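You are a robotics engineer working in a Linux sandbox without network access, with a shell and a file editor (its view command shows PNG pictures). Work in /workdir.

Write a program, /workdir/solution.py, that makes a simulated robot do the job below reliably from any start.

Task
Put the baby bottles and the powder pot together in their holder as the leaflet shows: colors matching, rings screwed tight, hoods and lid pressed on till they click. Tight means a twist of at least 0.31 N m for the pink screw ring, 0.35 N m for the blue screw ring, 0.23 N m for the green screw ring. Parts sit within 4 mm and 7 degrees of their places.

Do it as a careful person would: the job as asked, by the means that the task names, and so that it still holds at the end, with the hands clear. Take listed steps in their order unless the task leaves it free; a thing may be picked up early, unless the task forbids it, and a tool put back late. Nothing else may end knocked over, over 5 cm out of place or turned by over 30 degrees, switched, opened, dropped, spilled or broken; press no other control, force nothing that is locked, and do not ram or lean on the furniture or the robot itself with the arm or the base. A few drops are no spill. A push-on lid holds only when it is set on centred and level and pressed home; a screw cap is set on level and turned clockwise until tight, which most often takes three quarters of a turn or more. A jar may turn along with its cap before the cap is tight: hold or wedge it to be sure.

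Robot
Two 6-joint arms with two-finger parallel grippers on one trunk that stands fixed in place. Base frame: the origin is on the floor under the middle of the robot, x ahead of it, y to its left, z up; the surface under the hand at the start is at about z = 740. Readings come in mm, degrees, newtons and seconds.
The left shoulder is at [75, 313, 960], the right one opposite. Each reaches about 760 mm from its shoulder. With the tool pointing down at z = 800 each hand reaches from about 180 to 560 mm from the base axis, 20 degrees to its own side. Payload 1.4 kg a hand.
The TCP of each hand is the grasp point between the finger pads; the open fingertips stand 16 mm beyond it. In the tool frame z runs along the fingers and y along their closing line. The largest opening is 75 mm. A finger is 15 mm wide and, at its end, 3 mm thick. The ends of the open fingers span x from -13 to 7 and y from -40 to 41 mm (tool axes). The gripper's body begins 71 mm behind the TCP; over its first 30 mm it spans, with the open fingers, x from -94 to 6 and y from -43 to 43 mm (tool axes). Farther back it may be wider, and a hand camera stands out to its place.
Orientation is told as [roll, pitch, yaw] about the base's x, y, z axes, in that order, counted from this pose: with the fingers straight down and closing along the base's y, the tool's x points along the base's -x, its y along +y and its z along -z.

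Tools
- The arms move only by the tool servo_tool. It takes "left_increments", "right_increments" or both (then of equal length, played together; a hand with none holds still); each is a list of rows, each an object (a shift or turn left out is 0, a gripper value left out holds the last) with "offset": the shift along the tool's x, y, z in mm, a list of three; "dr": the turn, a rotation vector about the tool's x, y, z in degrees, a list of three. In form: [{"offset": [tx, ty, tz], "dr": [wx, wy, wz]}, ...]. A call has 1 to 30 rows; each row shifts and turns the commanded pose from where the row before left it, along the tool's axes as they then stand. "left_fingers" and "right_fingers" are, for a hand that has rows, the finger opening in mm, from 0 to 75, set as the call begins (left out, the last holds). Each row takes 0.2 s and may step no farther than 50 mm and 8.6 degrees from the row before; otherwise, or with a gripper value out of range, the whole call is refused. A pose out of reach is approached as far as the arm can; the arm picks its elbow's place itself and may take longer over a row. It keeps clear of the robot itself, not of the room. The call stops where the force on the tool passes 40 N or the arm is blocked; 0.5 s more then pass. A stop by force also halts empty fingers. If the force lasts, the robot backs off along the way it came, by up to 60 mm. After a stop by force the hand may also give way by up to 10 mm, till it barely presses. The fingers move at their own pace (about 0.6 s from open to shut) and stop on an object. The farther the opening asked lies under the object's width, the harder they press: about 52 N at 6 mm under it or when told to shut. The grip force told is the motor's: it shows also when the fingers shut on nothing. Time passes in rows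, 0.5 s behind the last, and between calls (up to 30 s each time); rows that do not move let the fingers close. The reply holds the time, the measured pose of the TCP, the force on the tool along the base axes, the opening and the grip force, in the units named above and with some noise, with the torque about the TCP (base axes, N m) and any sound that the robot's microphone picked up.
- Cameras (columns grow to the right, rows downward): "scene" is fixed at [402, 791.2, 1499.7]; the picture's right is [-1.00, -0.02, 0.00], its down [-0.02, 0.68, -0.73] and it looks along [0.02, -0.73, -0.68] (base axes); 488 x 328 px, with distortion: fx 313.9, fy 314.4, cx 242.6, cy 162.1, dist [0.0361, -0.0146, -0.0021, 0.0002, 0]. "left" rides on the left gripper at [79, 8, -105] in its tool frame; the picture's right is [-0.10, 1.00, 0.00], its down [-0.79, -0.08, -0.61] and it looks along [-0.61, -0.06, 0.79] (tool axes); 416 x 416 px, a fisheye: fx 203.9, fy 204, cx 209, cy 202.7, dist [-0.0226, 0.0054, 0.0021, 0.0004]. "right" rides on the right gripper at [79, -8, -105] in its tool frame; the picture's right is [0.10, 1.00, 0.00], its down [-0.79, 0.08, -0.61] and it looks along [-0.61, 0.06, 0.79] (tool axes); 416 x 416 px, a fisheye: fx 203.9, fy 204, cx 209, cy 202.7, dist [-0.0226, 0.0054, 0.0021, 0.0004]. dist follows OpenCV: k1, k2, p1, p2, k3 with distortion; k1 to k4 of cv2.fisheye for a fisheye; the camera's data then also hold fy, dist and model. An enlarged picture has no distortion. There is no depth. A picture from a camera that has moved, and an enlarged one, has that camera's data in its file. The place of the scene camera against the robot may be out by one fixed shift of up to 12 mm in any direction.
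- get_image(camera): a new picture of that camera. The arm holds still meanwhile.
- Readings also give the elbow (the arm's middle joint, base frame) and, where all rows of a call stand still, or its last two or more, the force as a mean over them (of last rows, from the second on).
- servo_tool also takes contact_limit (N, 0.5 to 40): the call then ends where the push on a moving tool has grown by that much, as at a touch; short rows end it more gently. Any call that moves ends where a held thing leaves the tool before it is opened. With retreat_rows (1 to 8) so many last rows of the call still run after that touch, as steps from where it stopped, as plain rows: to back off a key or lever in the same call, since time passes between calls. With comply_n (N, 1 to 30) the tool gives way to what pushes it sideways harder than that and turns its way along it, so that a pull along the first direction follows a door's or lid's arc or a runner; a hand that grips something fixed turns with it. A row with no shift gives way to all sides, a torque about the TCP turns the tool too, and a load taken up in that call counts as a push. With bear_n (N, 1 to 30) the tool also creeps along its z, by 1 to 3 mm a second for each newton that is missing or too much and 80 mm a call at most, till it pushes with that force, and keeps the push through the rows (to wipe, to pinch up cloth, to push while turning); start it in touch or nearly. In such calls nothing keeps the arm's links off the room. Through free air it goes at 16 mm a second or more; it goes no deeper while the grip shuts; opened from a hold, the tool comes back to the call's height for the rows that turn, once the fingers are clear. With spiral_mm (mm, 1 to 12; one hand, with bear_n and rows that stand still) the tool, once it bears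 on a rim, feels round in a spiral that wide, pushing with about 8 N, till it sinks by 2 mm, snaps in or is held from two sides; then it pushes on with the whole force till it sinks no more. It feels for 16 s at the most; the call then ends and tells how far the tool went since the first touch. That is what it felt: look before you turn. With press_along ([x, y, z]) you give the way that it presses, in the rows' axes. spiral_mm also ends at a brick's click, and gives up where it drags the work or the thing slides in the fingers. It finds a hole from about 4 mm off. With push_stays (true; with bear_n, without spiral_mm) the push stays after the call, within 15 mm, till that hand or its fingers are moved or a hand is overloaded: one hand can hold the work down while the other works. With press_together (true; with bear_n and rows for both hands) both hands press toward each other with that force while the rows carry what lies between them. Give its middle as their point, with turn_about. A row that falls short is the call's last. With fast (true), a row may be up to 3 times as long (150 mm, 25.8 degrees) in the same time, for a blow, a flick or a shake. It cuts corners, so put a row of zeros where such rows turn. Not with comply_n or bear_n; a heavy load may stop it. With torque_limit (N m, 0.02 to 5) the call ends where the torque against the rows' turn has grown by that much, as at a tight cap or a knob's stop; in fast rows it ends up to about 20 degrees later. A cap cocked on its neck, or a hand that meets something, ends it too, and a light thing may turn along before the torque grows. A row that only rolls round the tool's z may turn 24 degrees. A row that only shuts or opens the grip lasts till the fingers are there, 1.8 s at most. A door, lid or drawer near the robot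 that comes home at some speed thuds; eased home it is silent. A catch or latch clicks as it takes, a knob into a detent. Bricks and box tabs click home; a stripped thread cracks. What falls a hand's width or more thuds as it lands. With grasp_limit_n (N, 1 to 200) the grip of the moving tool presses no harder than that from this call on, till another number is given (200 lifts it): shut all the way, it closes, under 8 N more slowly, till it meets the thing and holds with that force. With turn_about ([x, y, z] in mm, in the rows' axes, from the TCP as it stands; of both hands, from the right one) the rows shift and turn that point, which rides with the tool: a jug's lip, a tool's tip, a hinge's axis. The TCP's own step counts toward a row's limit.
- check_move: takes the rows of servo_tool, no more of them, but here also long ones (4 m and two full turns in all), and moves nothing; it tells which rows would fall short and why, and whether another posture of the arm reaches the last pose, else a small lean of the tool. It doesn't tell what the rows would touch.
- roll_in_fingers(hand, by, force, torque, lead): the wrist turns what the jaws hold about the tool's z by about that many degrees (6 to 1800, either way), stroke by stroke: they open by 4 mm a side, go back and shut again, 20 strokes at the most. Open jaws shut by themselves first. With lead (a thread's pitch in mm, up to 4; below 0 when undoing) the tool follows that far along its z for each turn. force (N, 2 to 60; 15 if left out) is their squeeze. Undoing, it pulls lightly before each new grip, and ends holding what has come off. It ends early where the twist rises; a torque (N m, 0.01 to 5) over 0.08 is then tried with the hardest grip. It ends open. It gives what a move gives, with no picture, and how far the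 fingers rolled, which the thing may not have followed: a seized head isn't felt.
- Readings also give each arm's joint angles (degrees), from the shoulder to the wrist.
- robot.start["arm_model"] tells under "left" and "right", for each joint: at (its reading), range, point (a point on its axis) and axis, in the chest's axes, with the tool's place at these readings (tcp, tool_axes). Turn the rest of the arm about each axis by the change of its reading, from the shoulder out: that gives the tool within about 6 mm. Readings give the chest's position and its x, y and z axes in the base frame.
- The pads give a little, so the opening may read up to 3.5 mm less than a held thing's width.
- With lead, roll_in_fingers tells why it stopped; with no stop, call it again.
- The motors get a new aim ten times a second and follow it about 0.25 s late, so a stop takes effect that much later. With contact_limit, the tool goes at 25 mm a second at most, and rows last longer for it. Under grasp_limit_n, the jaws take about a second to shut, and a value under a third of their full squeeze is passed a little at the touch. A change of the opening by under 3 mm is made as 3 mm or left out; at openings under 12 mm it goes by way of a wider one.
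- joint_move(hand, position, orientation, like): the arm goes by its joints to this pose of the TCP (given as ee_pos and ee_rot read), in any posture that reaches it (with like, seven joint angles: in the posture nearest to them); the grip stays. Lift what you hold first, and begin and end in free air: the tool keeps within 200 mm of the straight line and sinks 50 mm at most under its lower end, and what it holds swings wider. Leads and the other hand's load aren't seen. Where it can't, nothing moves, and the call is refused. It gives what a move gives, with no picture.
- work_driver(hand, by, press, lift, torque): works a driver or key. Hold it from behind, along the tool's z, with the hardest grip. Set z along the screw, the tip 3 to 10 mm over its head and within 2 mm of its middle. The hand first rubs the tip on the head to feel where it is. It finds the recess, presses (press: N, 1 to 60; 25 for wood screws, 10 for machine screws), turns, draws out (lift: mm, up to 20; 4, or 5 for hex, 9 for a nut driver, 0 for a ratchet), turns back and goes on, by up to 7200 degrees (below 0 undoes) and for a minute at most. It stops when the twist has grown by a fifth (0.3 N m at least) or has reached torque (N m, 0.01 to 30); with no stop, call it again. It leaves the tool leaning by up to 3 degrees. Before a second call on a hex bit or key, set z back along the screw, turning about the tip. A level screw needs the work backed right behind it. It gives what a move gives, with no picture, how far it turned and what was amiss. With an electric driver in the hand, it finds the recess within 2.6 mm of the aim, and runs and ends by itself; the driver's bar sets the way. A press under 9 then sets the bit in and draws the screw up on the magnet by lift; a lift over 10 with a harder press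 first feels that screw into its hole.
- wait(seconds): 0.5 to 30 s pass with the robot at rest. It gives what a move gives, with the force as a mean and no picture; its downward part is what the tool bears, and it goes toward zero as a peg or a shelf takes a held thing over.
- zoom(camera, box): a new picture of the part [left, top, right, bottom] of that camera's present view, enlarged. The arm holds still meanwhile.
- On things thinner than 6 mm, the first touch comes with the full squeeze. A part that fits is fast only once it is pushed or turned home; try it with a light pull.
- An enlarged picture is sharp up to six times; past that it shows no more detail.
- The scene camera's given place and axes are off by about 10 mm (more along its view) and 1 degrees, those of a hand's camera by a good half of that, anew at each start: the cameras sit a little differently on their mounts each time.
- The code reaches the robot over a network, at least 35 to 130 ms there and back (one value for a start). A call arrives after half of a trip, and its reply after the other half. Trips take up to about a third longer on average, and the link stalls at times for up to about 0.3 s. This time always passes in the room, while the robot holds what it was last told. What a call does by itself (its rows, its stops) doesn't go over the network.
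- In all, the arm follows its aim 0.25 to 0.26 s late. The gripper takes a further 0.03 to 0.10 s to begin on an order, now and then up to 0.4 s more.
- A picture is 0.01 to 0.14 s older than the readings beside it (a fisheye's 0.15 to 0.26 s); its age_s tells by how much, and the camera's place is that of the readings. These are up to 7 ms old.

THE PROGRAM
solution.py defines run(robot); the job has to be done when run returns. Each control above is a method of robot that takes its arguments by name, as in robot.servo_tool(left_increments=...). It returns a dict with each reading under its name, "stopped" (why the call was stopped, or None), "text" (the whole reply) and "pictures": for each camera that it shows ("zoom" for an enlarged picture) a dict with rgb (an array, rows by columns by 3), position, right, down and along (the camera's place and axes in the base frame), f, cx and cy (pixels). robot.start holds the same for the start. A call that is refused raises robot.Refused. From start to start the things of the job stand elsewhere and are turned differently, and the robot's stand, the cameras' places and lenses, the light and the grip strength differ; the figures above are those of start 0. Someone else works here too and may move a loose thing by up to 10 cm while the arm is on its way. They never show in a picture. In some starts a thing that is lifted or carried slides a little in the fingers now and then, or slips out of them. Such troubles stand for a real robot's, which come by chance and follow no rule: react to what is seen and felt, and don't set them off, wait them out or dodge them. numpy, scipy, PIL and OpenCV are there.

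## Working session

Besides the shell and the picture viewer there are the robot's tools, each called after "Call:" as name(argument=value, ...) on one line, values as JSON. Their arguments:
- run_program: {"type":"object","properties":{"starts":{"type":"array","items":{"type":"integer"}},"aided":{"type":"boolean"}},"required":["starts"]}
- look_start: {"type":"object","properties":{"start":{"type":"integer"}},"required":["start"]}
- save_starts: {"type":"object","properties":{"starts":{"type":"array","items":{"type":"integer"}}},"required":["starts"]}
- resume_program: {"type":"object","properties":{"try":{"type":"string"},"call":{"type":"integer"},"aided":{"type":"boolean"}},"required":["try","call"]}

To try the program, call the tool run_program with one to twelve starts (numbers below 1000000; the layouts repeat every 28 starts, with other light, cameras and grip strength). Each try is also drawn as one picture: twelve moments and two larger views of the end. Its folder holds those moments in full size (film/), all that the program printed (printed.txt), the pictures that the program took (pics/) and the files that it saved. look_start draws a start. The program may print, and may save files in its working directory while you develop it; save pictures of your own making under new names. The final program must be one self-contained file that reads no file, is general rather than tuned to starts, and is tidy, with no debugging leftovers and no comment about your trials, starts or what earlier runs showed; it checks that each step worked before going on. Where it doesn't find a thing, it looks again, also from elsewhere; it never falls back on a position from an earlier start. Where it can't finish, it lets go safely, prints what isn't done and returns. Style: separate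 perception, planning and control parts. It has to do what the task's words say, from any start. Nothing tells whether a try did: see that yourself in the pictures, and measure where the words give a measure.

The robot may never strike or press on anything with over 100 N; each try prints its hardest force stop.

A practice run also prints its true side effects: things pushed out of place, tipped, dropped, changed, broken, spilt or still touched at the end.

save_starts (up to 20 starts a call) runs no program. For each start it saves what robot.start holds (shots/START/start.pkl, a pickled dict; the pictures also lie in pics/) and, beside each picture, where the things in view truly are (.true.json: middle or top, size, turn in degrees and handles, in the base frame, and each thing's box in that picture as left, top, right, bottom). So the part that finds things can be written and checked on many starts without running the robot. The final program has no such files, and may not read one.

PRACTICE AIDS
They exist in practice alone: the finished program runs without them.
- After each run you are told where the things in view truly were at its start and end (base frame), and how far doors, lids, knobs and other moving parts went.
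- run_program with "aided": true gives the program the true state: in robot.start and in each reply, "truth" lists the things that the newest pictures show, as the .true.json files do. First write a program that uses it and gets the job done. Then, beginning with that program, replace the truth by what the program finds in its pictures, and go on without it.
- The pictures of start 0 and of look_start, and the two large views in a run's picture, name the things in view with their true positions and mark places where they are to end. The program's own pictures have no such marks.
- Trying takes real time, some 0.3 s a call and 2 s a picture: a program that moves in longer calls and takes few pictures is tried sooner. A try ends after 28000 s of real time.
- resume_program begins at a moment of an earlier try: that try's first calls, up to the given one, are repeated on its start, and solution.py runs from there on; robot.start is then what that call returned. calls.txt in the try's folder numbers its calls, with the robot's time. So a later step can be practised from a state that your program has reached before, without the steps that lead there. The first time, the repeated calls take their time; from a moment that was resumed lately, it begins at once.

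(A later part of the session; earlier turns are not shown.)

```bash
cd /workdir; ls; wc -l src/*.py; cat src/d_calibration.py; cat src/e_search.py
```

```text
bak
dev
exp
log.txt
looks.pkl
pics
runs
shots
solution.py
src
src_051
src_061
src_065
src_old
start0
view
   216 src/a_geometry.py
   261 src/b_models.py
   299 src/c_vision.py
   105 src/d_calibration.py
   210 src/e_search.py
   119 src/f_room.py
   159 src/g_closeup.py
   522 src/h_plan.py
   270 src/i_control.py
   675 src/j_job.py
  2836 total


# =============================================================================
# Perception: where the hands and their cameras truly are
# =============================================================================

def camera_pose(data):
    u, _, v = np.linalg.svd(np.c_[data["right"], data["down"], data["along"]])
    return pose(data["position"], u @ v)


def wood_tint(pictures):
    """The colour of the table ahead of the robot, in log-chroma. It stands in for a grey card."""
    ahead = np.array(box(np.arange(380, 620, 6.0), np.arange(-220, 220, 6.0), [TABLE]))
    pixels = [(picture, picture.pixels(ahead)) for picture in pictures]
    rgb = np.vstack([sample(picture.rgb, at[:, None])[picture.lens.covers(at), 0] for picture, at in pixels])
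    chroma = log_chroma(rgb)
    warm = (np.abs(chroma[:, 0] - 0.25) < 0.2) & (np.abs(chroma[:, 1] + 0.4) < 0.28) & (rgb.mean(1) > 60)
    return np.median(chroma[warm], 0) if warm.sum() > 500 else WOOD_TINT


def fit_mount(nominal, shots):
    """The camera's pose on the tool, from pictures of the empty fingers given as (data, opening)."""
    points, tangents = (np.vstack(v) for v in zip(*(along(edge, 1.5) for edge in FINGER_EDGES)))
    tangents = np.vstack([tangents, tangents * [-1, 1, -1]])
    views = [(Lens(data), cv2.GaussianBlur(data["rgb"].max(-1).astype(np.float32), (0, 0), 0.6),
              finger_points(points, opening)) for data, opening in shots]

    def mount(x):
        return pose(nominal[:3, 3] + x[:3], turn(x[3:]) @ nominal[:3, :3])

    def seen(x, lens, edge):
        pixels = lens.project(apply(inverse(mount(x)), edge))
        ahead = lens.project(apply(inverse(mount(x)), edge + 0.1 * tangents))
        return pixels, unit(ahead - pixels)[:, ::-1] * [1, -1]

    def contrast(x):
        lens, light, edge = views[0]
        pixels, normals = seen(x, lens, edge)
        inside, outside = (sample(light, (pixels + k * normals)[:, None]) + 10 for k in (-3, 3))
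        return np.mean(np.log(outside / inside))

    shifts = box(np.arange(-14, 15, 2.0), np.arange(-14, 15, 2.0), np.arange(-15, 16, 5.0))
    x = max((np.r_[nominal[:3, :3] @ shift, 0, 0, 0] for shift in shifts), key=contrast)
    for reach in (8, 6, 4, 3, 3):
        found = []
        for lens, light, edge in views:
            pixels, normals = seen(x, lens, edge)
            offsets = np.arange(-reach - 1, reach + 1.01, 0.25)
            line = sample(light, pixels[:, None] + offsets[:, None] * normals[:, None])
            rise = line[:, 8:] - line[:, :-8]
            best, rows = rise.argmax(1), np.arange(len(edge))
            weight = ramp(rise[rows, best], 12, 35) * (line[rows, np.maximum(best - 2, 0)] < 85) * lens.covers(pixels)
            found.append((pixels + offsets[best + 4][:, None] * normals, normals, weight / 0.7))

        def misfit(v):
            misses = [np.sum((seen(v, lens, edge)[0] - at) * normals, 1) * weight
                      for (lens, _, edge), (at, normals, weight) in zip(views, found)]
            return np.concatenate(misses + [v / [5, 5, 5, 0.4, 0.4, 0.4]])

        x = least_squares(misfit, x, loss="soft_l1").x
    return mount(x)


class ArmModel:
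    """Turns joint readings into the tool's true pose and back; it also knows its camera's mount and tint.

    The errors are, in turn: joint offsets, joint sag per N m, the base's shift and lean, the tool's shift and lean.
    """
    USUAL = np.array([0, 0, 0, 0, 0, 0, 0, 0.03, 0, 0.3, 0, 0, 0, 0, 0, 0, 0, 0, 0, 0, 0, 0, 0, 0], float)
    SPREAD = np.array([0.7, 0.8, 1.2, 2.2, 2.2, 2.2, 0.01, 0.04, 0.15, 0.4, 0.5, 0.01,
                       10, 8, 5, 0.2, 0.4, 0.01, 1, 1, 2, 0.3, 0.3, 0.3])
    PLAY = np.array([0.16, 0.045, 0.025, 0.05, 0.06, 0.06])

    def __init__(self, hand, mount):
        self.hand, self.mount = hand, mount
        self.errors, self.tint = self.USUAL.copy(), WOOD_TINT

    def joint_error(self, q, slack):
        return self.errors[:6] + self.errors[6:12] * gravity_load(self.hand, q) - self.PLAY * slack

    def ends(self):
        base = turned(pose(), turn(self.errors[15:18]), arm_base(self.hand))
        return shifted(base, self.errors[12:15]), pose(self.errors[18:21], turn(self.errors[21:24]))

    def tool(self, q, slack=0.0):
        base, tip = self.ends()
        return base @ forward(self.hand, q + self.joint_error(q, slack)) @ tip

    def joints(self, tool, slack=0.0):
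        base, tip = self.ends()
        q = inverse_kinematics(self.hand, inverse(base) @ tool @ inverse(tip))
        return q - self.joint_error(q - self.errors[:6], slack)

    def nearest(self, tool, most=8):
        """Joint angles for tool poses; at the end of its reach the tool leans outward by a few degrees at most."""
        q, tcp = self.joints(tool), tool[..., :3, 3]
        sideways = np.cross(unit(flat(tcp - arm_base(self.hand))), Z)
        for lean in range(1, int(most) + 1):
            short = (joint_room(q) < 1) | ~(q[..., 2] > 21)
            if not short.any():
                break
            leaning = self.joints(turned(tool, turn(lean * sideways), tcp))
            q = np.where((short & (joint_room(leaning) > joint_room(q)))[..., None], leaning, q)
        return q


# =============================================================================
# Perception: finding the parts
# =============================================================================

# The ways in which a part rests: the tilt of its axis and the height of its origin over the table.
USUAL_RESTS = {"well": [(0, PLATE)], "vent": [(81, 3.3), (0, 10)]}
FALLEN_RESTS = {"bottle": [(90, 25.8)], "pot": [(90, 26)], "hood": [(90, 26), (180, 45)], "teat": [(110, 16.4)],
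                "ring": [(90, 26), (180, 21.5)], "lid": [(180, 12)], "feeder": [(90, 26)]}


@dataclass
class Sighting:
    """A part as one picture shows it, in the camera's frame."""
    picture: Picture
    kind: str
    colour: str
    seen: np.ndarray
    score: float

    @property
    def part(self):
        return Part(self.kind, self.colour, self.picture.camera @ self.seen)


def resting_pose(spot, azimuth, tilt, height):
    return pose(flat(spot) + (TABLE + height) * Z, about(2, azimuth) @ about(1, tilt))


def patches(picture, part, view, thorough):
    """For each patch of the part's colour: its middle, or pixels all over it where it is larger than the part."""
    mask = ((picture.paint(part) > 0.5) & view).astype(np.uint8)
    _, labels, stats, middles = cv2.connectedComponentsWithStats(mask)
    for label in np.flatnonzero(stats[1:, cv2.CC_STAT_AREA] >= 12) + 1:
        pixel = picture.pixel_size(picture.on_level(middles[label], TABLE + 30))
        size = stats[label, cv2.CC_STAT_AREA] * pixel ** 2 / part.shape.patch
        seeds = middles[label][None][:int(0.2 < size < 2.6)]
        if size > 1.5 and thorough:
            step = int(12 / pixel) + 1
            seeds = np.vstack([seeds, step * np.argwhere(labels[::step, ::step] == label)[:, ::-1]])
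        spots = picture.on_level(seeds, TABLE + 30)
        yield seeds[(spots[:, 0] > 100) & (spots[:, 0] < 900) & (np.abs(spots[:, 1]) < 950)]


def guesses(picture, part, pixel, tilt, height):
    """The ways in which the part may rest at a tilt so that its colour shows at the pixel."""
    lying = 0 < tilt < 180
    for azimuth in range(0, 360, 15) if lying else [0]:
        rest = resting_pose(np.zeros(3), azimuth, tilt, height)
        mark = apply(rest, part.shape.mark)
        spot = picture.on_level(pixel, mark[2])
        bulge = 0.75 * part.shape.radius * (part.kind == "bottle" and not lying)
        yield part.at(shifted(rest, spot - mark + bulge * unit(flat(spot - picture.eye))))


def judge(picture, part, search, others=(), loose=6.0):
    """Fits a part near a guess and scores the fit from 0 to 1; loose tells how far its height may be off."""
    tilt = (3, 3, 10) if abs(part.axis[2]) < 0.9 else 0
    fit = fit_parts(picture, [part], search, (30, 30, loose), tilt, others)
    found = part.at(fit.motion @ part.pose)
    score = np.sqrt(fit.quality * overlap(picture, found, others)) * ramp(fit.share, 0.3, 0.7)
    return Sighting(picture, part.kind, part.colour, inverse(picture.camera) @ found.pose, float(score))


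def detect(picture, wanted, known=(), thorough=False, fallen=False):
    """All that looks like one of the wanted (kind, colour) pairs and is none of the known parts."""
    found, view = [], picture.open_view(known)
    for kind, colour in sorted(set(wanted)):
        part = Part(kind, colour, pose())
        rests = USUAL_RESTS.get(kind, [(0, 0)]) + fallen * FALLEN_RESTS.get(kind, [])
        for seeds, rest in itertools.product(patches(picture, part, view, thorough), rests):
            if 0 < rest[0] < 180 and len(seeds) > 8:
                seeds = seeds[::len(seeds) // 8]
            rough = [(overlap(picture, guess), guess)
                     for seed in seeds for guess in guesses(picture, part, seed, *rest)]
            rough.sort(key=lambda item: -item[0])
            found += [judge(picture, guess, 14.0, known) for score, guess in rough[:1 + 3 * thorough] if score > 0.12]
    return [sighting for sighting in found if sighting.score > 0.3]


def calibrate(pictures, tracks):
    """Adjusts the arm models so that all sightings of each part agree, and tells where the parts' centres lie."""
    models = list(dict.fromkeys(picture.model for picture in pictures))
    sightings = [sighting for track in tracks for sighting in track]
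    owner = np.repeat(np.arange(len(tracks)), [len(track) for track in tracks])
    hands = np.array([s.picture.model.hand for s in sightings])
    q, slack = (np.array([getattr(s.picture, key) for s in sightings]) for key in ("q", "slack"))
    seen = np.array([apply(s.seen, SHAPES[s.kind].centre) for s in sightings])
    distance = length(seen)[:, None]
    doubt = np.array([[2.0 if s.kind in ("teat", "vent", "well") else 1.0] for s in sightings])
    spots = np.array([np.median([s.part.centre for s in track], 0) for track in tracks])
    kinds = [track[0].kind for track in tracks]
    levels = np.array([TABLE + SHAPES[kind].centre[2] + PLATE * (kind == "well") for kind in kinds])
    loose = np.array([100.0 if kind == "vent" else 0.5 for kind in kinds])
    size = len(ArmModel.USUAL)
    known = {}

    def cameras(model, terms):
        key = model.hand, terms.tobytes()
        if key not in known:
            model.errors = model.USUAL + model.SPREAD * terms
            known[key] = model.tool(q, slack) @ model.mount * (hands == model.hand)[:, None, None]
        return known[key]

    def misfit(x):
        terms, centres = x[:len(models) * size], spots + x[len(models) * size:].reshape(-1, 3)
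        camera = sum(cameras(model, own) for model, own in zip(models, terms.reshape(-1, size)))
        expected = apply(inverse(camera), centres[owner][:, None])[:, 0]
        across = (unit(expected) - unit(seen)) * distance / (0.5 + 0.0015 * distance) / np.sqrt(doubt)
        deep = (length(expected)[:, None] / distance - 1) / (0.025 * doubt ** 2)
        return np.concatenate([across.ravel(), deep.ravel(), (centres[:, 2] - levels) / loose, terms])

    x = np.concatenate([(m.errors - m.USUAL) / m.SPREAD for m in models] + [np.zeros(spots.size)])
    for loss, scale in (("soft_l1", 3.0), ("cauchy", 2.5)):
        x = least_squares(misfit, x, loss=loss, f_scale=scale, max_nfev=25, ftol=1e-4).x
        known.clear()
    for model, terms in zip(models, x[:len(models) * size].reshape(-1, size)):
        model.errors = model.USUAL + model.SPREAD * terms
    for picture in pictures:
        picture.locate()
    return spots + x[len(models) * size:].reshape(-1, 3)


def gather(sightings, wanted, radius):
    """The best supported place for each wanted part, as lists of sightings; no two share a place."""
    centres = np.array([s.part.centre for s in sightings]).reshape(-1, 3)
    groups = []
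    for seed, centre in zip(sightings, centres):
        near = [s for s, gap in zip(sightings, length(flat(centres - centre)))
                if gap < radius and (s.kind, s.colour) == (seed.kind, seed.colour)]
        groups.append(list({id(s.picture): s for s in sorted(near, key=lambda s: s.score)}.values()))
    groups.sort(key=lambda group: -sum(s.score ** 4 for s in group))
    tracks, missing, taken = [], list(wanted), []
    for group in groups:
        centre = np.median([s.part.centre for s in group], 0)
        if (group[0].kind, group[0].colour) in missing and all(length(flat(centre - t)) > 28 for t in taken):
            missing.remove((group[0].kind, group[0].colour))
            tracks.append(group)
            taken.append(centre)
    return tracks


def merged(track, centre=None):
    """One part out of its sightings."""
    parts = [sighting.part for sighting in track]
    weights = np.array([s.score ** 4 / length(s.seen[:3, 3]) ** 2 for s in track])
    axes = np.array([part.axis for part in parts])
    leader = max(axes, key=lambda axis: weights[angle_between(axes, axis) < 20].sum())
    weights = weights * (angle_between(axes, leader) < 20)
    axis = unit(weights @ axes) if leader[2] < 0.9 else Z
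    centre = weights @ np.array([part.centre for part in parts]) / weights.sum() if centre is None else centre
    return parts[0].at(pose(centre - parts[0].shape.centre[2] * axis, align(Z, axis)))


def holder_wells(middle, azimuth):
    return [Part("well", colour, resting_pose(middle + offset * direction(azimuth), azimuth, 0, PLATE))
            for colour, offset in zip(WELL_ORDER, WELL_OFFSETS)]


def holder_through(wells):
    """All wells of the holder, from two or more of them that agree; none if there are no such."""
    for count in (4, 3, 2):
        for some in itertools.combinations(wells, count):
            offsets = np.array([WELL_OFFSETS[WELL_ORDER.index(well.colour)] for well in some])
            feet = np.array([flat(well.foot) for well in some])
            azimuth = heading((offsets - offsets.mean()) @ feet)
            middles = feet - np.outer(offsets, direction(azimuth))
            if np.ptp(offsets) > 0 and length(middles - middles.mean(0)).max() < 7:
                return holder_wells(middles.mean(0), azimuth)
    return []


def cross_check(pictures, parts, known=()):
    """Sightings of the parts in all the pictures that should show them."""
    sightings = [judge(picture, part, 5.0, [*known, *(p for p in parts if length(p.centre - part.centre) > 40)], 1.5)
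                 for part in parts for picture in pictures
                 if length(part.centre - picture.eye) < 620 and picture.sees(part.centre)]
    return [sighting for sighting in sightings if sighting.score > 0.42]


def seek(pictures, wanted, known, fallen):
    """Those of the wanted parts on which two or more of the pictures agree."""
    sightings = [s for picture in pictures for s in detect(picture, wanted, known, True, fallen)]
    leads = [merged(track) for track in gather(sightings, 4 * wanted, 16.0)]
    sightings = [sighting for lead in leads for sighting in cross_check(pictures, [lead], known)]
    return [merged(track) for track in gather(sightings, wanted, 16.0) if len(track) > 1]


def lacking(parts, stacks=STACKS):
    wanted = kit(stacks)
    for part in parts:
        wanted.remove((part.kind, part.colour))
    return wanted


def take_stock(pictures):
    """Calibrates the arms on the survey's pictures and tells where the parts are."""
    for model in {picture.model for picture in pictures}:
        model.tint = wood_tint([picture for picture in pictures if picture.model is model])
    sightings = [sighting for picture in pictures for sighting in detect(picture, KIT)]
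    single = [item for item in KIT if KIT.count(item) == 1]
    for wanted, radius, least in ((single, 60.0, 0.55), (KIT, 20.0, 0.5)):
        tracks = gather([s for s in sightings if s.score > least], wanted, radius)
        calibrate(pictures, [track for track in tracks if len(track) > 1])
    leads = [merged(track) for track in gather(sightings, KIT + 2 * [("teat", "amber")], 16.0)]
    tracks = [track for track in gather(cross_check(pictures, leads), KIT, 16.0) if len(track) > 1]
    parts = [merged(track, centre) for track, centre in zip(tracks, calibrate(pictures, tracks))]
    parts = holder_through([p for p in parts if p.kind == "well"]) + [p for p in parts if p.kind != "well"]
    return parts + seek(pictures, lacking(parts), parts, False)
```

```bash
cd /workdir; cat src/a_geometry.py; cat src/i_control.py
```

```text
"""Assembles a baby bottle set in its holder with two soft-jointed arms.

Sections: geometry, models, perception, planning, control and the job itself.
Lengths are in mm, angles in degrees, poses are 4 x 4 matrices in the base frame.
"""
import itertools
from collections import Counter
from contextlib import suppress
from dataclasses import dataclass, replace

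import cv2
import numpy as np
from scipy import ndimage
from scipy.linalg import block_diag
from scipy.optimize import least_squares
from scipy.spatial import ConvexHull
from scipy.spatial.transform import Rotation

# =============================================================================
# Geometry
# =============================================================================

X, Y, Z = np.eye(3)
TABLE = 740.0
SIDE = {"left": 1, "right": -1}
DOWN = np.diag([-1.0, 1.0, -1.0])

UPPER_ARM = 264.0
FOREARM = np.array([245.0, 0.0, 60.0])
WRIST_LINK = 74.0
WRIST_TO_TCP = np.array([44.0, 0.0, 166.3])
JOINT_MIN = np.array([-148.0, -88.0, 14.0, -88.0, 2.0, -118.0])
JOINT_MAX = np.array([173.0, 118.0, 175.0, 88.0, 178.0, 118.0])
# Degrees per N m by which a joint gives: unseen by its motor, and in all with the motor's soft control.
FLEX = np.array([0.06, 0.06, 0.07, 0.5, 0.5, 0.5])
GIVE = FLEX + np.degrees(1 / np.array([80.0, 80.0, 80.0, 10.0, 10.0, 10.0]))


def unit(v):
    v = np.asarray(v, float)
    return v / np.maximum(np.linalg.norm(v, axis=-1, keepdims=True), 1e-12)


def length(v):
    return np.linalg.norm(v, axis=-1)


def wrap(angle):
    return (angle + 180.0) % 360.0 - 180.0


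def heading(v):
    return np.degrees(np.arctan2(v[..., 1], v[..., 0]))


def direction(angle):
    a = np.radians(angle)
    return np.stack([np.cos(a), np.sin(a), 0.0 * a], -1)


def angle_between(a, b):
    return np.degrees(np.arccos(np.clip(np.sum(unit(a) * unit(b), -1), -1, 1)))


def flat(v):
    return np.asarray(v, float) * [1.0, 1.0, 0.0]


def ramp(x, low, high):
    return np.clip((x - low) / (high - low), 0.0, 1.0)


def about(axis, angle):
    """Rotations about the coordinate axis 0, 1 or 2; the angle may be an array."""
    a = np.radians(np.asarray(angle, float))
    i, j = (axis + 1) % 3, (axis + 2) % 3
    m = np.zeros(a.shape + (3, 3))
    m[..., axis, axis] = 1.0
    m[..., i, i] = m[..., j, j] = np.cos(a)
    m[..., j, i] = np.sin(a)
    m[..., i, j] = -np.sin(a)
    return m


def turn(vector):
    shape = np.shape(vector)
    return Rotation.from_rotvec(np.reshape(vector, (-1, 3)), degrees=True).as_matrix().reshape(shape + (3,))


def turn_vector(matrix):
    return Rotation.from_matrix(matrix).as_rotvec(degrees=True)


def align(a, b):
    """The smallest rotation that takes direction a to direction b."""
    return turn(unit(np.cross(a, b) + [1e-10, 0, 0]) * angle_between(a, b)[..., None])


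def pose(position=(0.0, 0.0, 0.0), rotation=np.eye(3)):
    position, rotation = np.asarray(position, float), np.asarray(rotation, float)
    t = np.zeros(np.broadcast_shapes(position.shape[:-1], rotation.shape[:-2]) + (4, 4))
    t[..., :3, :3], t[..., :3, 3], t[..., 3, 3] = rotation, position, 1.0
    return t


def rotated(rotation, v):
    return np.einsum("...ij,...j->...i", rotation, v)


def inverse(t):
    back = np.swapaxes(t[..., :3, :3], -1, -2)
    return pose(-rotated(back, t[..., :3, 3]), back)


def apply(t, points):
    """One point or a list of points, moved by one pose or by each of several."""
    points = np.asarray(points, float)
    moved = points @ np.swapaxes(t[..., :3, :3], -1, -2)
    return moved + (t[..., :3, 3] if points.ndim == 1 else t[..., None, :3, 3])


def shifted(t, offset):
    return pose(t[..., :3, 3] + offset, t[..., :3, :3])


def turned(t, rotation, centre):
    return pose(centre + rotated(rotation, t[..., :3, 3] - centre), rotation @ t[..., :3, :3])


def blend(a, b, share):
    """Poses on the straight way from a to b."""
    share = np.asarray(share, float)[..., None]
    swing = turn_vector(a[:3, :3].T @ b[:3, :3])
    return pose(a[:3, 3] + share * (b[:3, 3] - a[:3, 3]), a[:3, :3] @ turn(share * swing))


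def tool_rotation(yaw, lean):
    """Fingers closing level; a positive lean swings them away from the camera's side."""
    return about(2, yaw) @ about(1, -np.asarray(lean, float)) @ DOWN


def arm_base(hand):
    return np.array([60.0, 300.0 * SIDE[hand], 960.0])


def arm_chain(hand, q):
    """Tool pose, joint origins and joint axes for one or many sets of joint angles."""
    s, q = SIDE[hand], np.asarray(q, float)
    r1 = about(2, -s * q[..., 0])
    r2 = r1 @ about(1, q[..., 1])
    r3 = r2 @ about(1, q[..., 2] - 90)
    r4 = r3 @ about(1, q[..., 3] - 90)
    r5 = r4 @ about(0, s * (q[..., 4] - 90))
    tool = r5 @ about(2, s * q[..., 5]) @ DOWN
    shoulder = arm_base(hand) + 20.0 * r1[..., 0]
    elbow = shoulder + UPPER_ARM * r2[..., 2]
    knuckle = elbow + r3 @ FOREARM
    wrist = knuckle - WRIST_LINK * r4[..., 2]
    origins = np.stack([arm_base(hand) + 0 * wrist, shoulder, elbow, knuckle, wrist, wrist], -2)
    pitch = r1[..., 1]
    axes = np.stack([-s * r1[..., 2], pitch, pitch, pitch, s * r4[..., 0], s * r5[..., 2]], -2)
    return pose(wrist + tool @ WRIST_TO_TCP, tool), origins, axes


def forward(hand, q):
    return arm_chain(hand, q)[0]


def inverse_kinematics(hand, t):
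    """Joint angles for one or many tool poses; NaN where the arm is too short."""
    s, r = SIDE[hand], t[..., :3, :3]
    wrist = t[..., :3, 3] - r @ WRIST_TO_TCP - arm_base(hand)
    azimuth = heading(wrist)
    local = about(2, -azimuth) @ r
    pitch = np.degrees(np.arctan2(local[..., 0, 2], local[..., 2, 2])) % 360
    swing = np.degrees(np.arcsin(np.clip(local[..., 1, 2], -1, 1)))
    roll = heading((about(0, -swing) @ about(1, 180 - pitch) @ local @ DOWN)[..., 0])
    out = length(wrist[..., :2]) - 20.0 - WRIST_LINK * np.sin(np.radians(pitch))
    up = wrist[..., 2] - WRIST_LINK * np.cos(np.radians(pitch))
    fore = length(FOREARM)
    cosine = (out ** 2 + up ** 2 - UPPER_ARM ** 2 - fore ** 2) / (2 * UPPER_ARM * fore)
    bend = np.arccos(np.where(np.abs(cosine) <= 1, cosine, np.nan))
    q2 = np.degrees(np.arctan2(out, up) - np.arctan2(fore * np.sin(bend), UPPER_ARM + fore * cosine))
    q3 = np.degrees(bend + np.arctan2(FOREARM[2], FOREARM[0]))
    return np.stack([-s * azimuth, q2, q3, pitch - q2 - q3, 90 + s * swing, s * roll], -1)


def joint_room(q):
    """Degrees left to the nearest joint limit; negative where the pose is out of reach."""
    return np.nan_to_num(np.minimum(q - JOINT_MIN, JOINT_MAX - q).min(-1), nan=-99.0)


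def jacobian(hand, q, point=None):
    """Shift of a point on the tool and turn of the tool, per degree of each joint."""
    tool, origins, axes = arm_chain(hand, q)
    point = tool[:3, 3] if point is None else point
    return np.vstack([np.radians(1.0) * np.cross(axes, point - origins).T, axes.T])


def joint_torques(hand, q, point, force, torque=0.0):
    """What the joints bear, in N m, when the tool exerts a force at a point in its own axes, and a torque."""
    tool, origins, axes = arm_chain(hand, q)
    return np.sum((np.cross(apply(tool, point)[..., None, :] - origins, 1e-3 * force) + torque) * axes, -1)


def gravity_load(hand, q):
    """Rough torque in N m that the arm's own weight puts on each joint."""
    tool, origins, axes = arm_chain(hand, q)
    o = np.moveaxis(origins, -2, 0)
    masses = [((o[1] + o[2]) / 2, 1.4), ((o[2] + o[3]) / 2, 1.0), (o[3], 0.45), (o[4], 0.4),
              (apply(tool, [-44.0, 0.0, -100.0]), 0.8)]
    load = np.zeros(np.shape(q))
    for link, (centre, mass) in enumerate(masses, 2):
        moment = np.cross(centre[..., None, :] - origins, -9.81e-3 * mass * Z)
        load[..., :link] += np.sum(moment * axes, -1)[..., :link]
    return load


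# =============================================================================
# Control
# =============================================================================

FELL_SHORT = "it fell short"
IDLE = np.zeros((3, 3))


def read_pose(reply, hand):
    rotation = Rotation.from_euler("xyz", reply[hand + "_ee_rot"], degrees=True).as_matrix()
    return pose(reply[hand + "_ee_pos"], rotation @ DOWN)


def read_joints(reply, hand):
    """The joint angles, sharpened by the finer reading of the TCP."""
    q = np.delete(np.array(reply[hand + "_joint angles"], float), 2)
    told, reckoned = read_pose(reply, hand), forward(hand, q)
    miss = np.r_[told[:3, 3] - reckoned[:3, 3], turn_vector(told[:3, :3] @ reckoned[:3, :3].T)]
    weight = 1 / np.array([0.1, 0.1, 0.1, 0.07, 0.07, 0.07])
    slope = weight[:, None] * jacobian(hand, q)
    return q + np.linalg.solve(slope.T @ slope + np.eye(6) / 0.06 ** 2, slope.T @ (weight * miss))


def steps_between(poses):
    """The steps from pose to pose, cut up where they are too long for a row."""
    steps = []
    for step in inverse(poses[:-1]) @ poses[1:]:
        count = int(max(length(step[:3, 3]) / 49.0, length(turn_vector(step[:3, :3])) / 8.5)) + 1
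        marks = blend(pose(), step, np.linspace(0, 1, count + 1))
        steps += list(inverse(marks[:-1]) @ marks[1:])
    return steps


class Arm:
    """One arm with its readings. Its joints trail their aims by friction, droop, and give under the tool's effort.

    All three are made up for here. An effort is a point in tool axes, a force exerted there, and a torque.
    """

    def __init__(self, body, hand):
        self.body, self.hand = body, hand
        picture = body.reply["pictures"][hand]
        self.lens = Lens(picture)
        self.model = ArmModel(hand, inverse(read_pose(body.reply, hand)) @ camera_pose(picture))
        self.q, self.command = read_joints(body.reply, hand), None
        self.slack, self.way, self.droop = np.zeros((3, 6))
        self.effort = IDLE
        self.trail = np.array([0.25, 0.7, 0.4, 0.55, 0.45, 0.5])

    @property
    def tool(self):
        return self.model.tool(self.q, self.slack)

    @property
    def opening(self):
        return self.reading("gripper_width")

    @property
    def aim(self):
        """The joint angles that the motors are now told to hold."""
        q = inverse_kinematics(self.hand, self.command)
        return np.where(np.isnan(q), self.q, q)

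    def reading(self, name):
        return self.body.reply[f"{self.hand}_{name}"]

    def torques(self, q):
        return joint_torques(self.hand, q, *self.effort)

    def note(self, way):
        q = read_joints(self.body.reply, self.hand) - FLEX * self.torques(self.q)
        self.slack = np.where(way != 0, way, np.clip(self.slack + (q - self.q) / 0.3, -1, 1))
        self.q = q

    def lag(self, most):
        """How much more than expected the joints that have last moved lag behind their aims.

        That tells nothing under an effort, or with the elbow nearly straight.
        """
        surprise = np.clip(self.aim - self.q - self.droop - self.trail * self.way, -most, most)
        return surprise * (self.way != 0) * (self.effort is IDLE and self.aim[2] > 22)

    def learn(self):
        surprise = self.lag(0.8)
        self.droop = self.droop + 0.15 * surprise
        self.trail = np.clip(self.trail + 0.15 * surprise * self.way, 0.1, 1.3)

    def adapt(self, most=1.2):
        """Fits the droop to the present posture and load; for an arm that has come to rest in free air."""
        if self.command is not None:
            self.droop = np.clip(self.droop + self.lag(most), -2.2, 2.2)

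    def relax(self):
        """Ends the tool's effort. After a stop the commanded pose is not known; it is set to the measured one then."""
        if self.command is not None and self.effort is not IDLE:
            self.body.exert({self.hand: IDLE})
        if self.command is None:
            self.command, self.way, self.effort = read_pose(self.body.reply, self.hand), np.zeros(6), IDLE
            with suppress(Mishap):   # it is refused close to the other hand
                self.body.call("joint_move", hand=self.hand, position=self.reading("ee_pos"),
                               orientation=self.reading("ee_rot"), like=self.reading("joint angles"))

    def exerting(self, effort):
        """The steps of the commanded pose that change the tool's effort where it stands."""
        if self.command is None:
            self.relax()
        before, self.effort = self.torques(self.q), effort
        aims = self.aim + np.linspace(0, 1, 5)[:, None] * GIVE * (self.torques(self.q) - before)
        aims = np.clip(aims[1:], JOINT_MIN, JOINT_MAX)
        return steps_between(np.concatenate([self.command[None], forward(self.hand, aims)]))

    def steps(self, route, speed, pushing):
        """The steps of the commanded pose that lead the joints along a route; notes the way that each last moves."""
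        if self.command is None or not pushing:
            self.relax()
        path = paced(self.hand, np.vstack([self.q, route]), speed)
        ways, way, turning = [], np.zeros(6), self.q.copy()
        for q in path:
            moved = (np.abs(q - turning) > 0.12) | ((q - turning) * way > 0)
            way = np.where(moved, np.sign(q - turning), way)
            turning = np.where(moved, q, turning)
            ways.append(way)
        aims = path + self.droop + self.trail * np.array(ways) + GIVE * self.torques(path)
        aims, self.way = np.clip(aims, JOINT_MIN, JOINT_MAX), way
        return steps_between(np.concatenate([self.command[None], forward(self.hand, aims)]))

    def move(self, route, speed=40.0, **options):
        """Follows a route; a soft part that gives way in the grip stops the arm as if lost, so it goes on then."""
        for _ in range(3):
            stopped = self.body.move({self.hand: route}, speed, **options)
            if "left the tool" not in (stopped or ""):
                break
            route = route[min(length(np.array(route) - self.q).argmin() + 1, len(route) - 1):]
        return stopped

    def line(self, *tools, speed=22.0, **options):
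        """Moves the tool straight from pose to pose; tells why it stopped, if it did."""
        ends = [self.tool, *tools]
        path = self.model.nearest(np.concatenate([blend(a, b, np.linspace(0.2, 1, 5)) for a, b in zip(ends, tools)]))
        reached = joint_room(path) > -2
        if not reached[-1]:
            raise Mishap("it is out of reach")
        return self.move(path[reached], speed, **options)

    def centre(self, point, target, within):
        """Brings a point in tool axes right over a target by the wrist's joints, which have the least friction."""
        before = np.inf
        for _ in range(4):
            miss = (target - apply(self.tool, point))[:2]
            if not within < length(miss) < before + 0.7:
                break
            before = length(miss)
            self.relax()
            slope = jacobian(self.hand, self.q, apply(forward(self.hand, self.q), point))[:2, 3:5]
            change = np.clip(np.linalg.solve(slope.T @ slope + 0.2 * np.eye(2), slope.T @ miss), -1.5, 1.5)
            resting, change = self.aim - self.trail * self.way, np.r_[0, 0, 0, change, 0]
            self.way = way = np.sign(change) * (np.abs(change) > 0.1)
            goal = resting + np.abs(way) * change + self.trail * way
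            run_up = goal - way * (2 * self.trail + 0.9)
            commands = forward(self.hand, np.array([self.aim, run_up, run_up, (run_up + goal) / 2, goal, goal]))
            self.body.play({self.hand: steps_between(commands)}, {self.hand: way})

    def hold(self, rows, **options):
        return self.body.play({self.hand: rows * [pose()]}, **options)

    def open(self, width):
        self.relax()
        self.hold(2, **{self.hand + "_fingers": float(width)})

    def shut(self, handling):
        for _ in range(2):
            if not self.hold(6, grasp_limit_n=handling.force, **{self.hand + "_fingers": handling.least}):
                break

    def holds(self, handling):
        """Whether there is something between the shut fingers; a light grip that does not show is read again."""
        if self.reading("grasp_force") < 1:
            self.body.call("wait", seconds=0.5)
        return self.reading("grasp_force") > 0.5 and self.opening > 0.5 * handling.width

    def grip(self, handling):
        """Shuts the fingers; tells if they have what they are meant to. If not, they are opened again."""
        self.shut(handling)
        if self.holds(handling) and abs(self.opening - handling.width) < handling.give:
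            return True
        self.open(handling.opening)
        return False

    def push(self, point, force):
        """Pushes straight down at a point in tool axes, which has to be in touch; tells why it stopped, if it did."""
        return self.body.exert({self.hand: (point, -force * Z, 0.0)})

    def bear_down(self, depth):
        """Lowers the tool that far or till something holds it up, and leaves it resting there."""
        self.line(shifted(self.tool, -depth * Z), speed=5.0, rest=2)
        self.command = None
        self.relax()

    def feel_round(self):
        """Lets the tool, which bears on a rim, seek the opening in a spiral."""
        self.hold(4, bear_n=8, press_along=(-self.tool[2, :3]).tolist(), spiral_mm=4)
        self.command = None

    def picture(self):
        return Picture(self.body.call("get_image", camera=self.hand)["pictures"][self.hand], self)

    def enlarged(self, region):
        return self.body.call("zoom", camera=self.hand, box=region)["pictures"]["zoom"]

    def close_up(self, parts, margin, floor=0.0):
        return Picture(self.enlarged(framing(self.lens, self.tool @ self.model.mount, parts, margin, floor)), self)


class Body:
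    """The robot's controls, with the state of both arms kept up to date. sounds is all that it has heard."""

    def __init__(self, robot):
        self.robot, self.reply, self.sounds = robot, robot.start, []
        self.arms = {hand: Arm(self, hand) for hand in SIDE}

    def call(self, control, ways=None, **arguments):
        try:
            reply = getattr(self.robot, control)(**arguments)
        except self.robot.Refused as refusal:
            raise Mishap(f"a call was refused ({refusal})") from refusal
        if reply.get("heard"):
            self.sounds.append(str(reply["heard"]))
        if "left_ee_pos" in reply:
            self.reply = reply
            for hand, arm in self.arms.items():
                arm.note((ways or {}).get(hand, np.zeros(6)))
        return reply

    def play(self, steps, ways=None, **options):
        """Plays a list of steps for each moving hand; tells why it stopped, if it did."""
        count = max(len(own) for own in steps.values())
        for first in range(0, count, 30):
            chunks = {hand: [*own, *count * [pose()]][first:min(first + 30, count)] for hand, own in steps.items()}
            rows = {hand + "_increments": [{"offset": step[:3, 3].tolist(), "dr": turn_vector(step[:3, :3]).tolist()}
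                                           for step in chunk] for hand, chunk in chunks.items()}
            stopped = self.call("servo_tool", ways, **rows, **options)["stopped"]
            for hand, chunk in chunks.items():
                arm = self.arms[hand]
                known = arm.command is not None and not stopped
                arm.command = np.linalg.multi_dot([arm.command, *chunk]) if known else None
            if stopped:
                return stopped
        return None

    def exert(self, efforts):
        """Changes the effort of each given hand; tells why it stopped, if it did."""
        return self.play({hand: self.arms[hand].exerting(effort) + 2 * [pose()] for hand, effort in efforts.items()})

    def move(self, routes, speed=40.0, rest=0, pushing=False, **options):
        """Moves each hand through its list of joint angles and rests some rows; tells why it stopped, if it did."""
        steps = {hand: self.arms[hand].steps(route, speed, pushing) + rest * [pose()] for hand, route in routes.items()}
        stopped = self.play(steps, {hand: self.arms[hand].way for hand in routes}, **options)
        for hand in () if stopped else routes:
            arm = self.arms[hand]
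            wanted, there = forward(hand, routes[hand][-1]), forward(hand, arm.q)
            if np.abs(arm.q - routes[hand][-1]).max() > 3.5 and not pushing:
                arm.command, arm.droop = None, arm.droop / 2
            else:
                arm.learn()
            miss = (there - wanted)[:3, 3] * [1.0, 1.0, 0.4]   # a load makes the arm sag
            if length(miss) > 26 or length(turn_vector(wanted[:3, :3].T @ there[:3, :3])) > 7 + 5 * pushing:
                arm.command, stopped = None, FELL_SHORT
        return stopped
```

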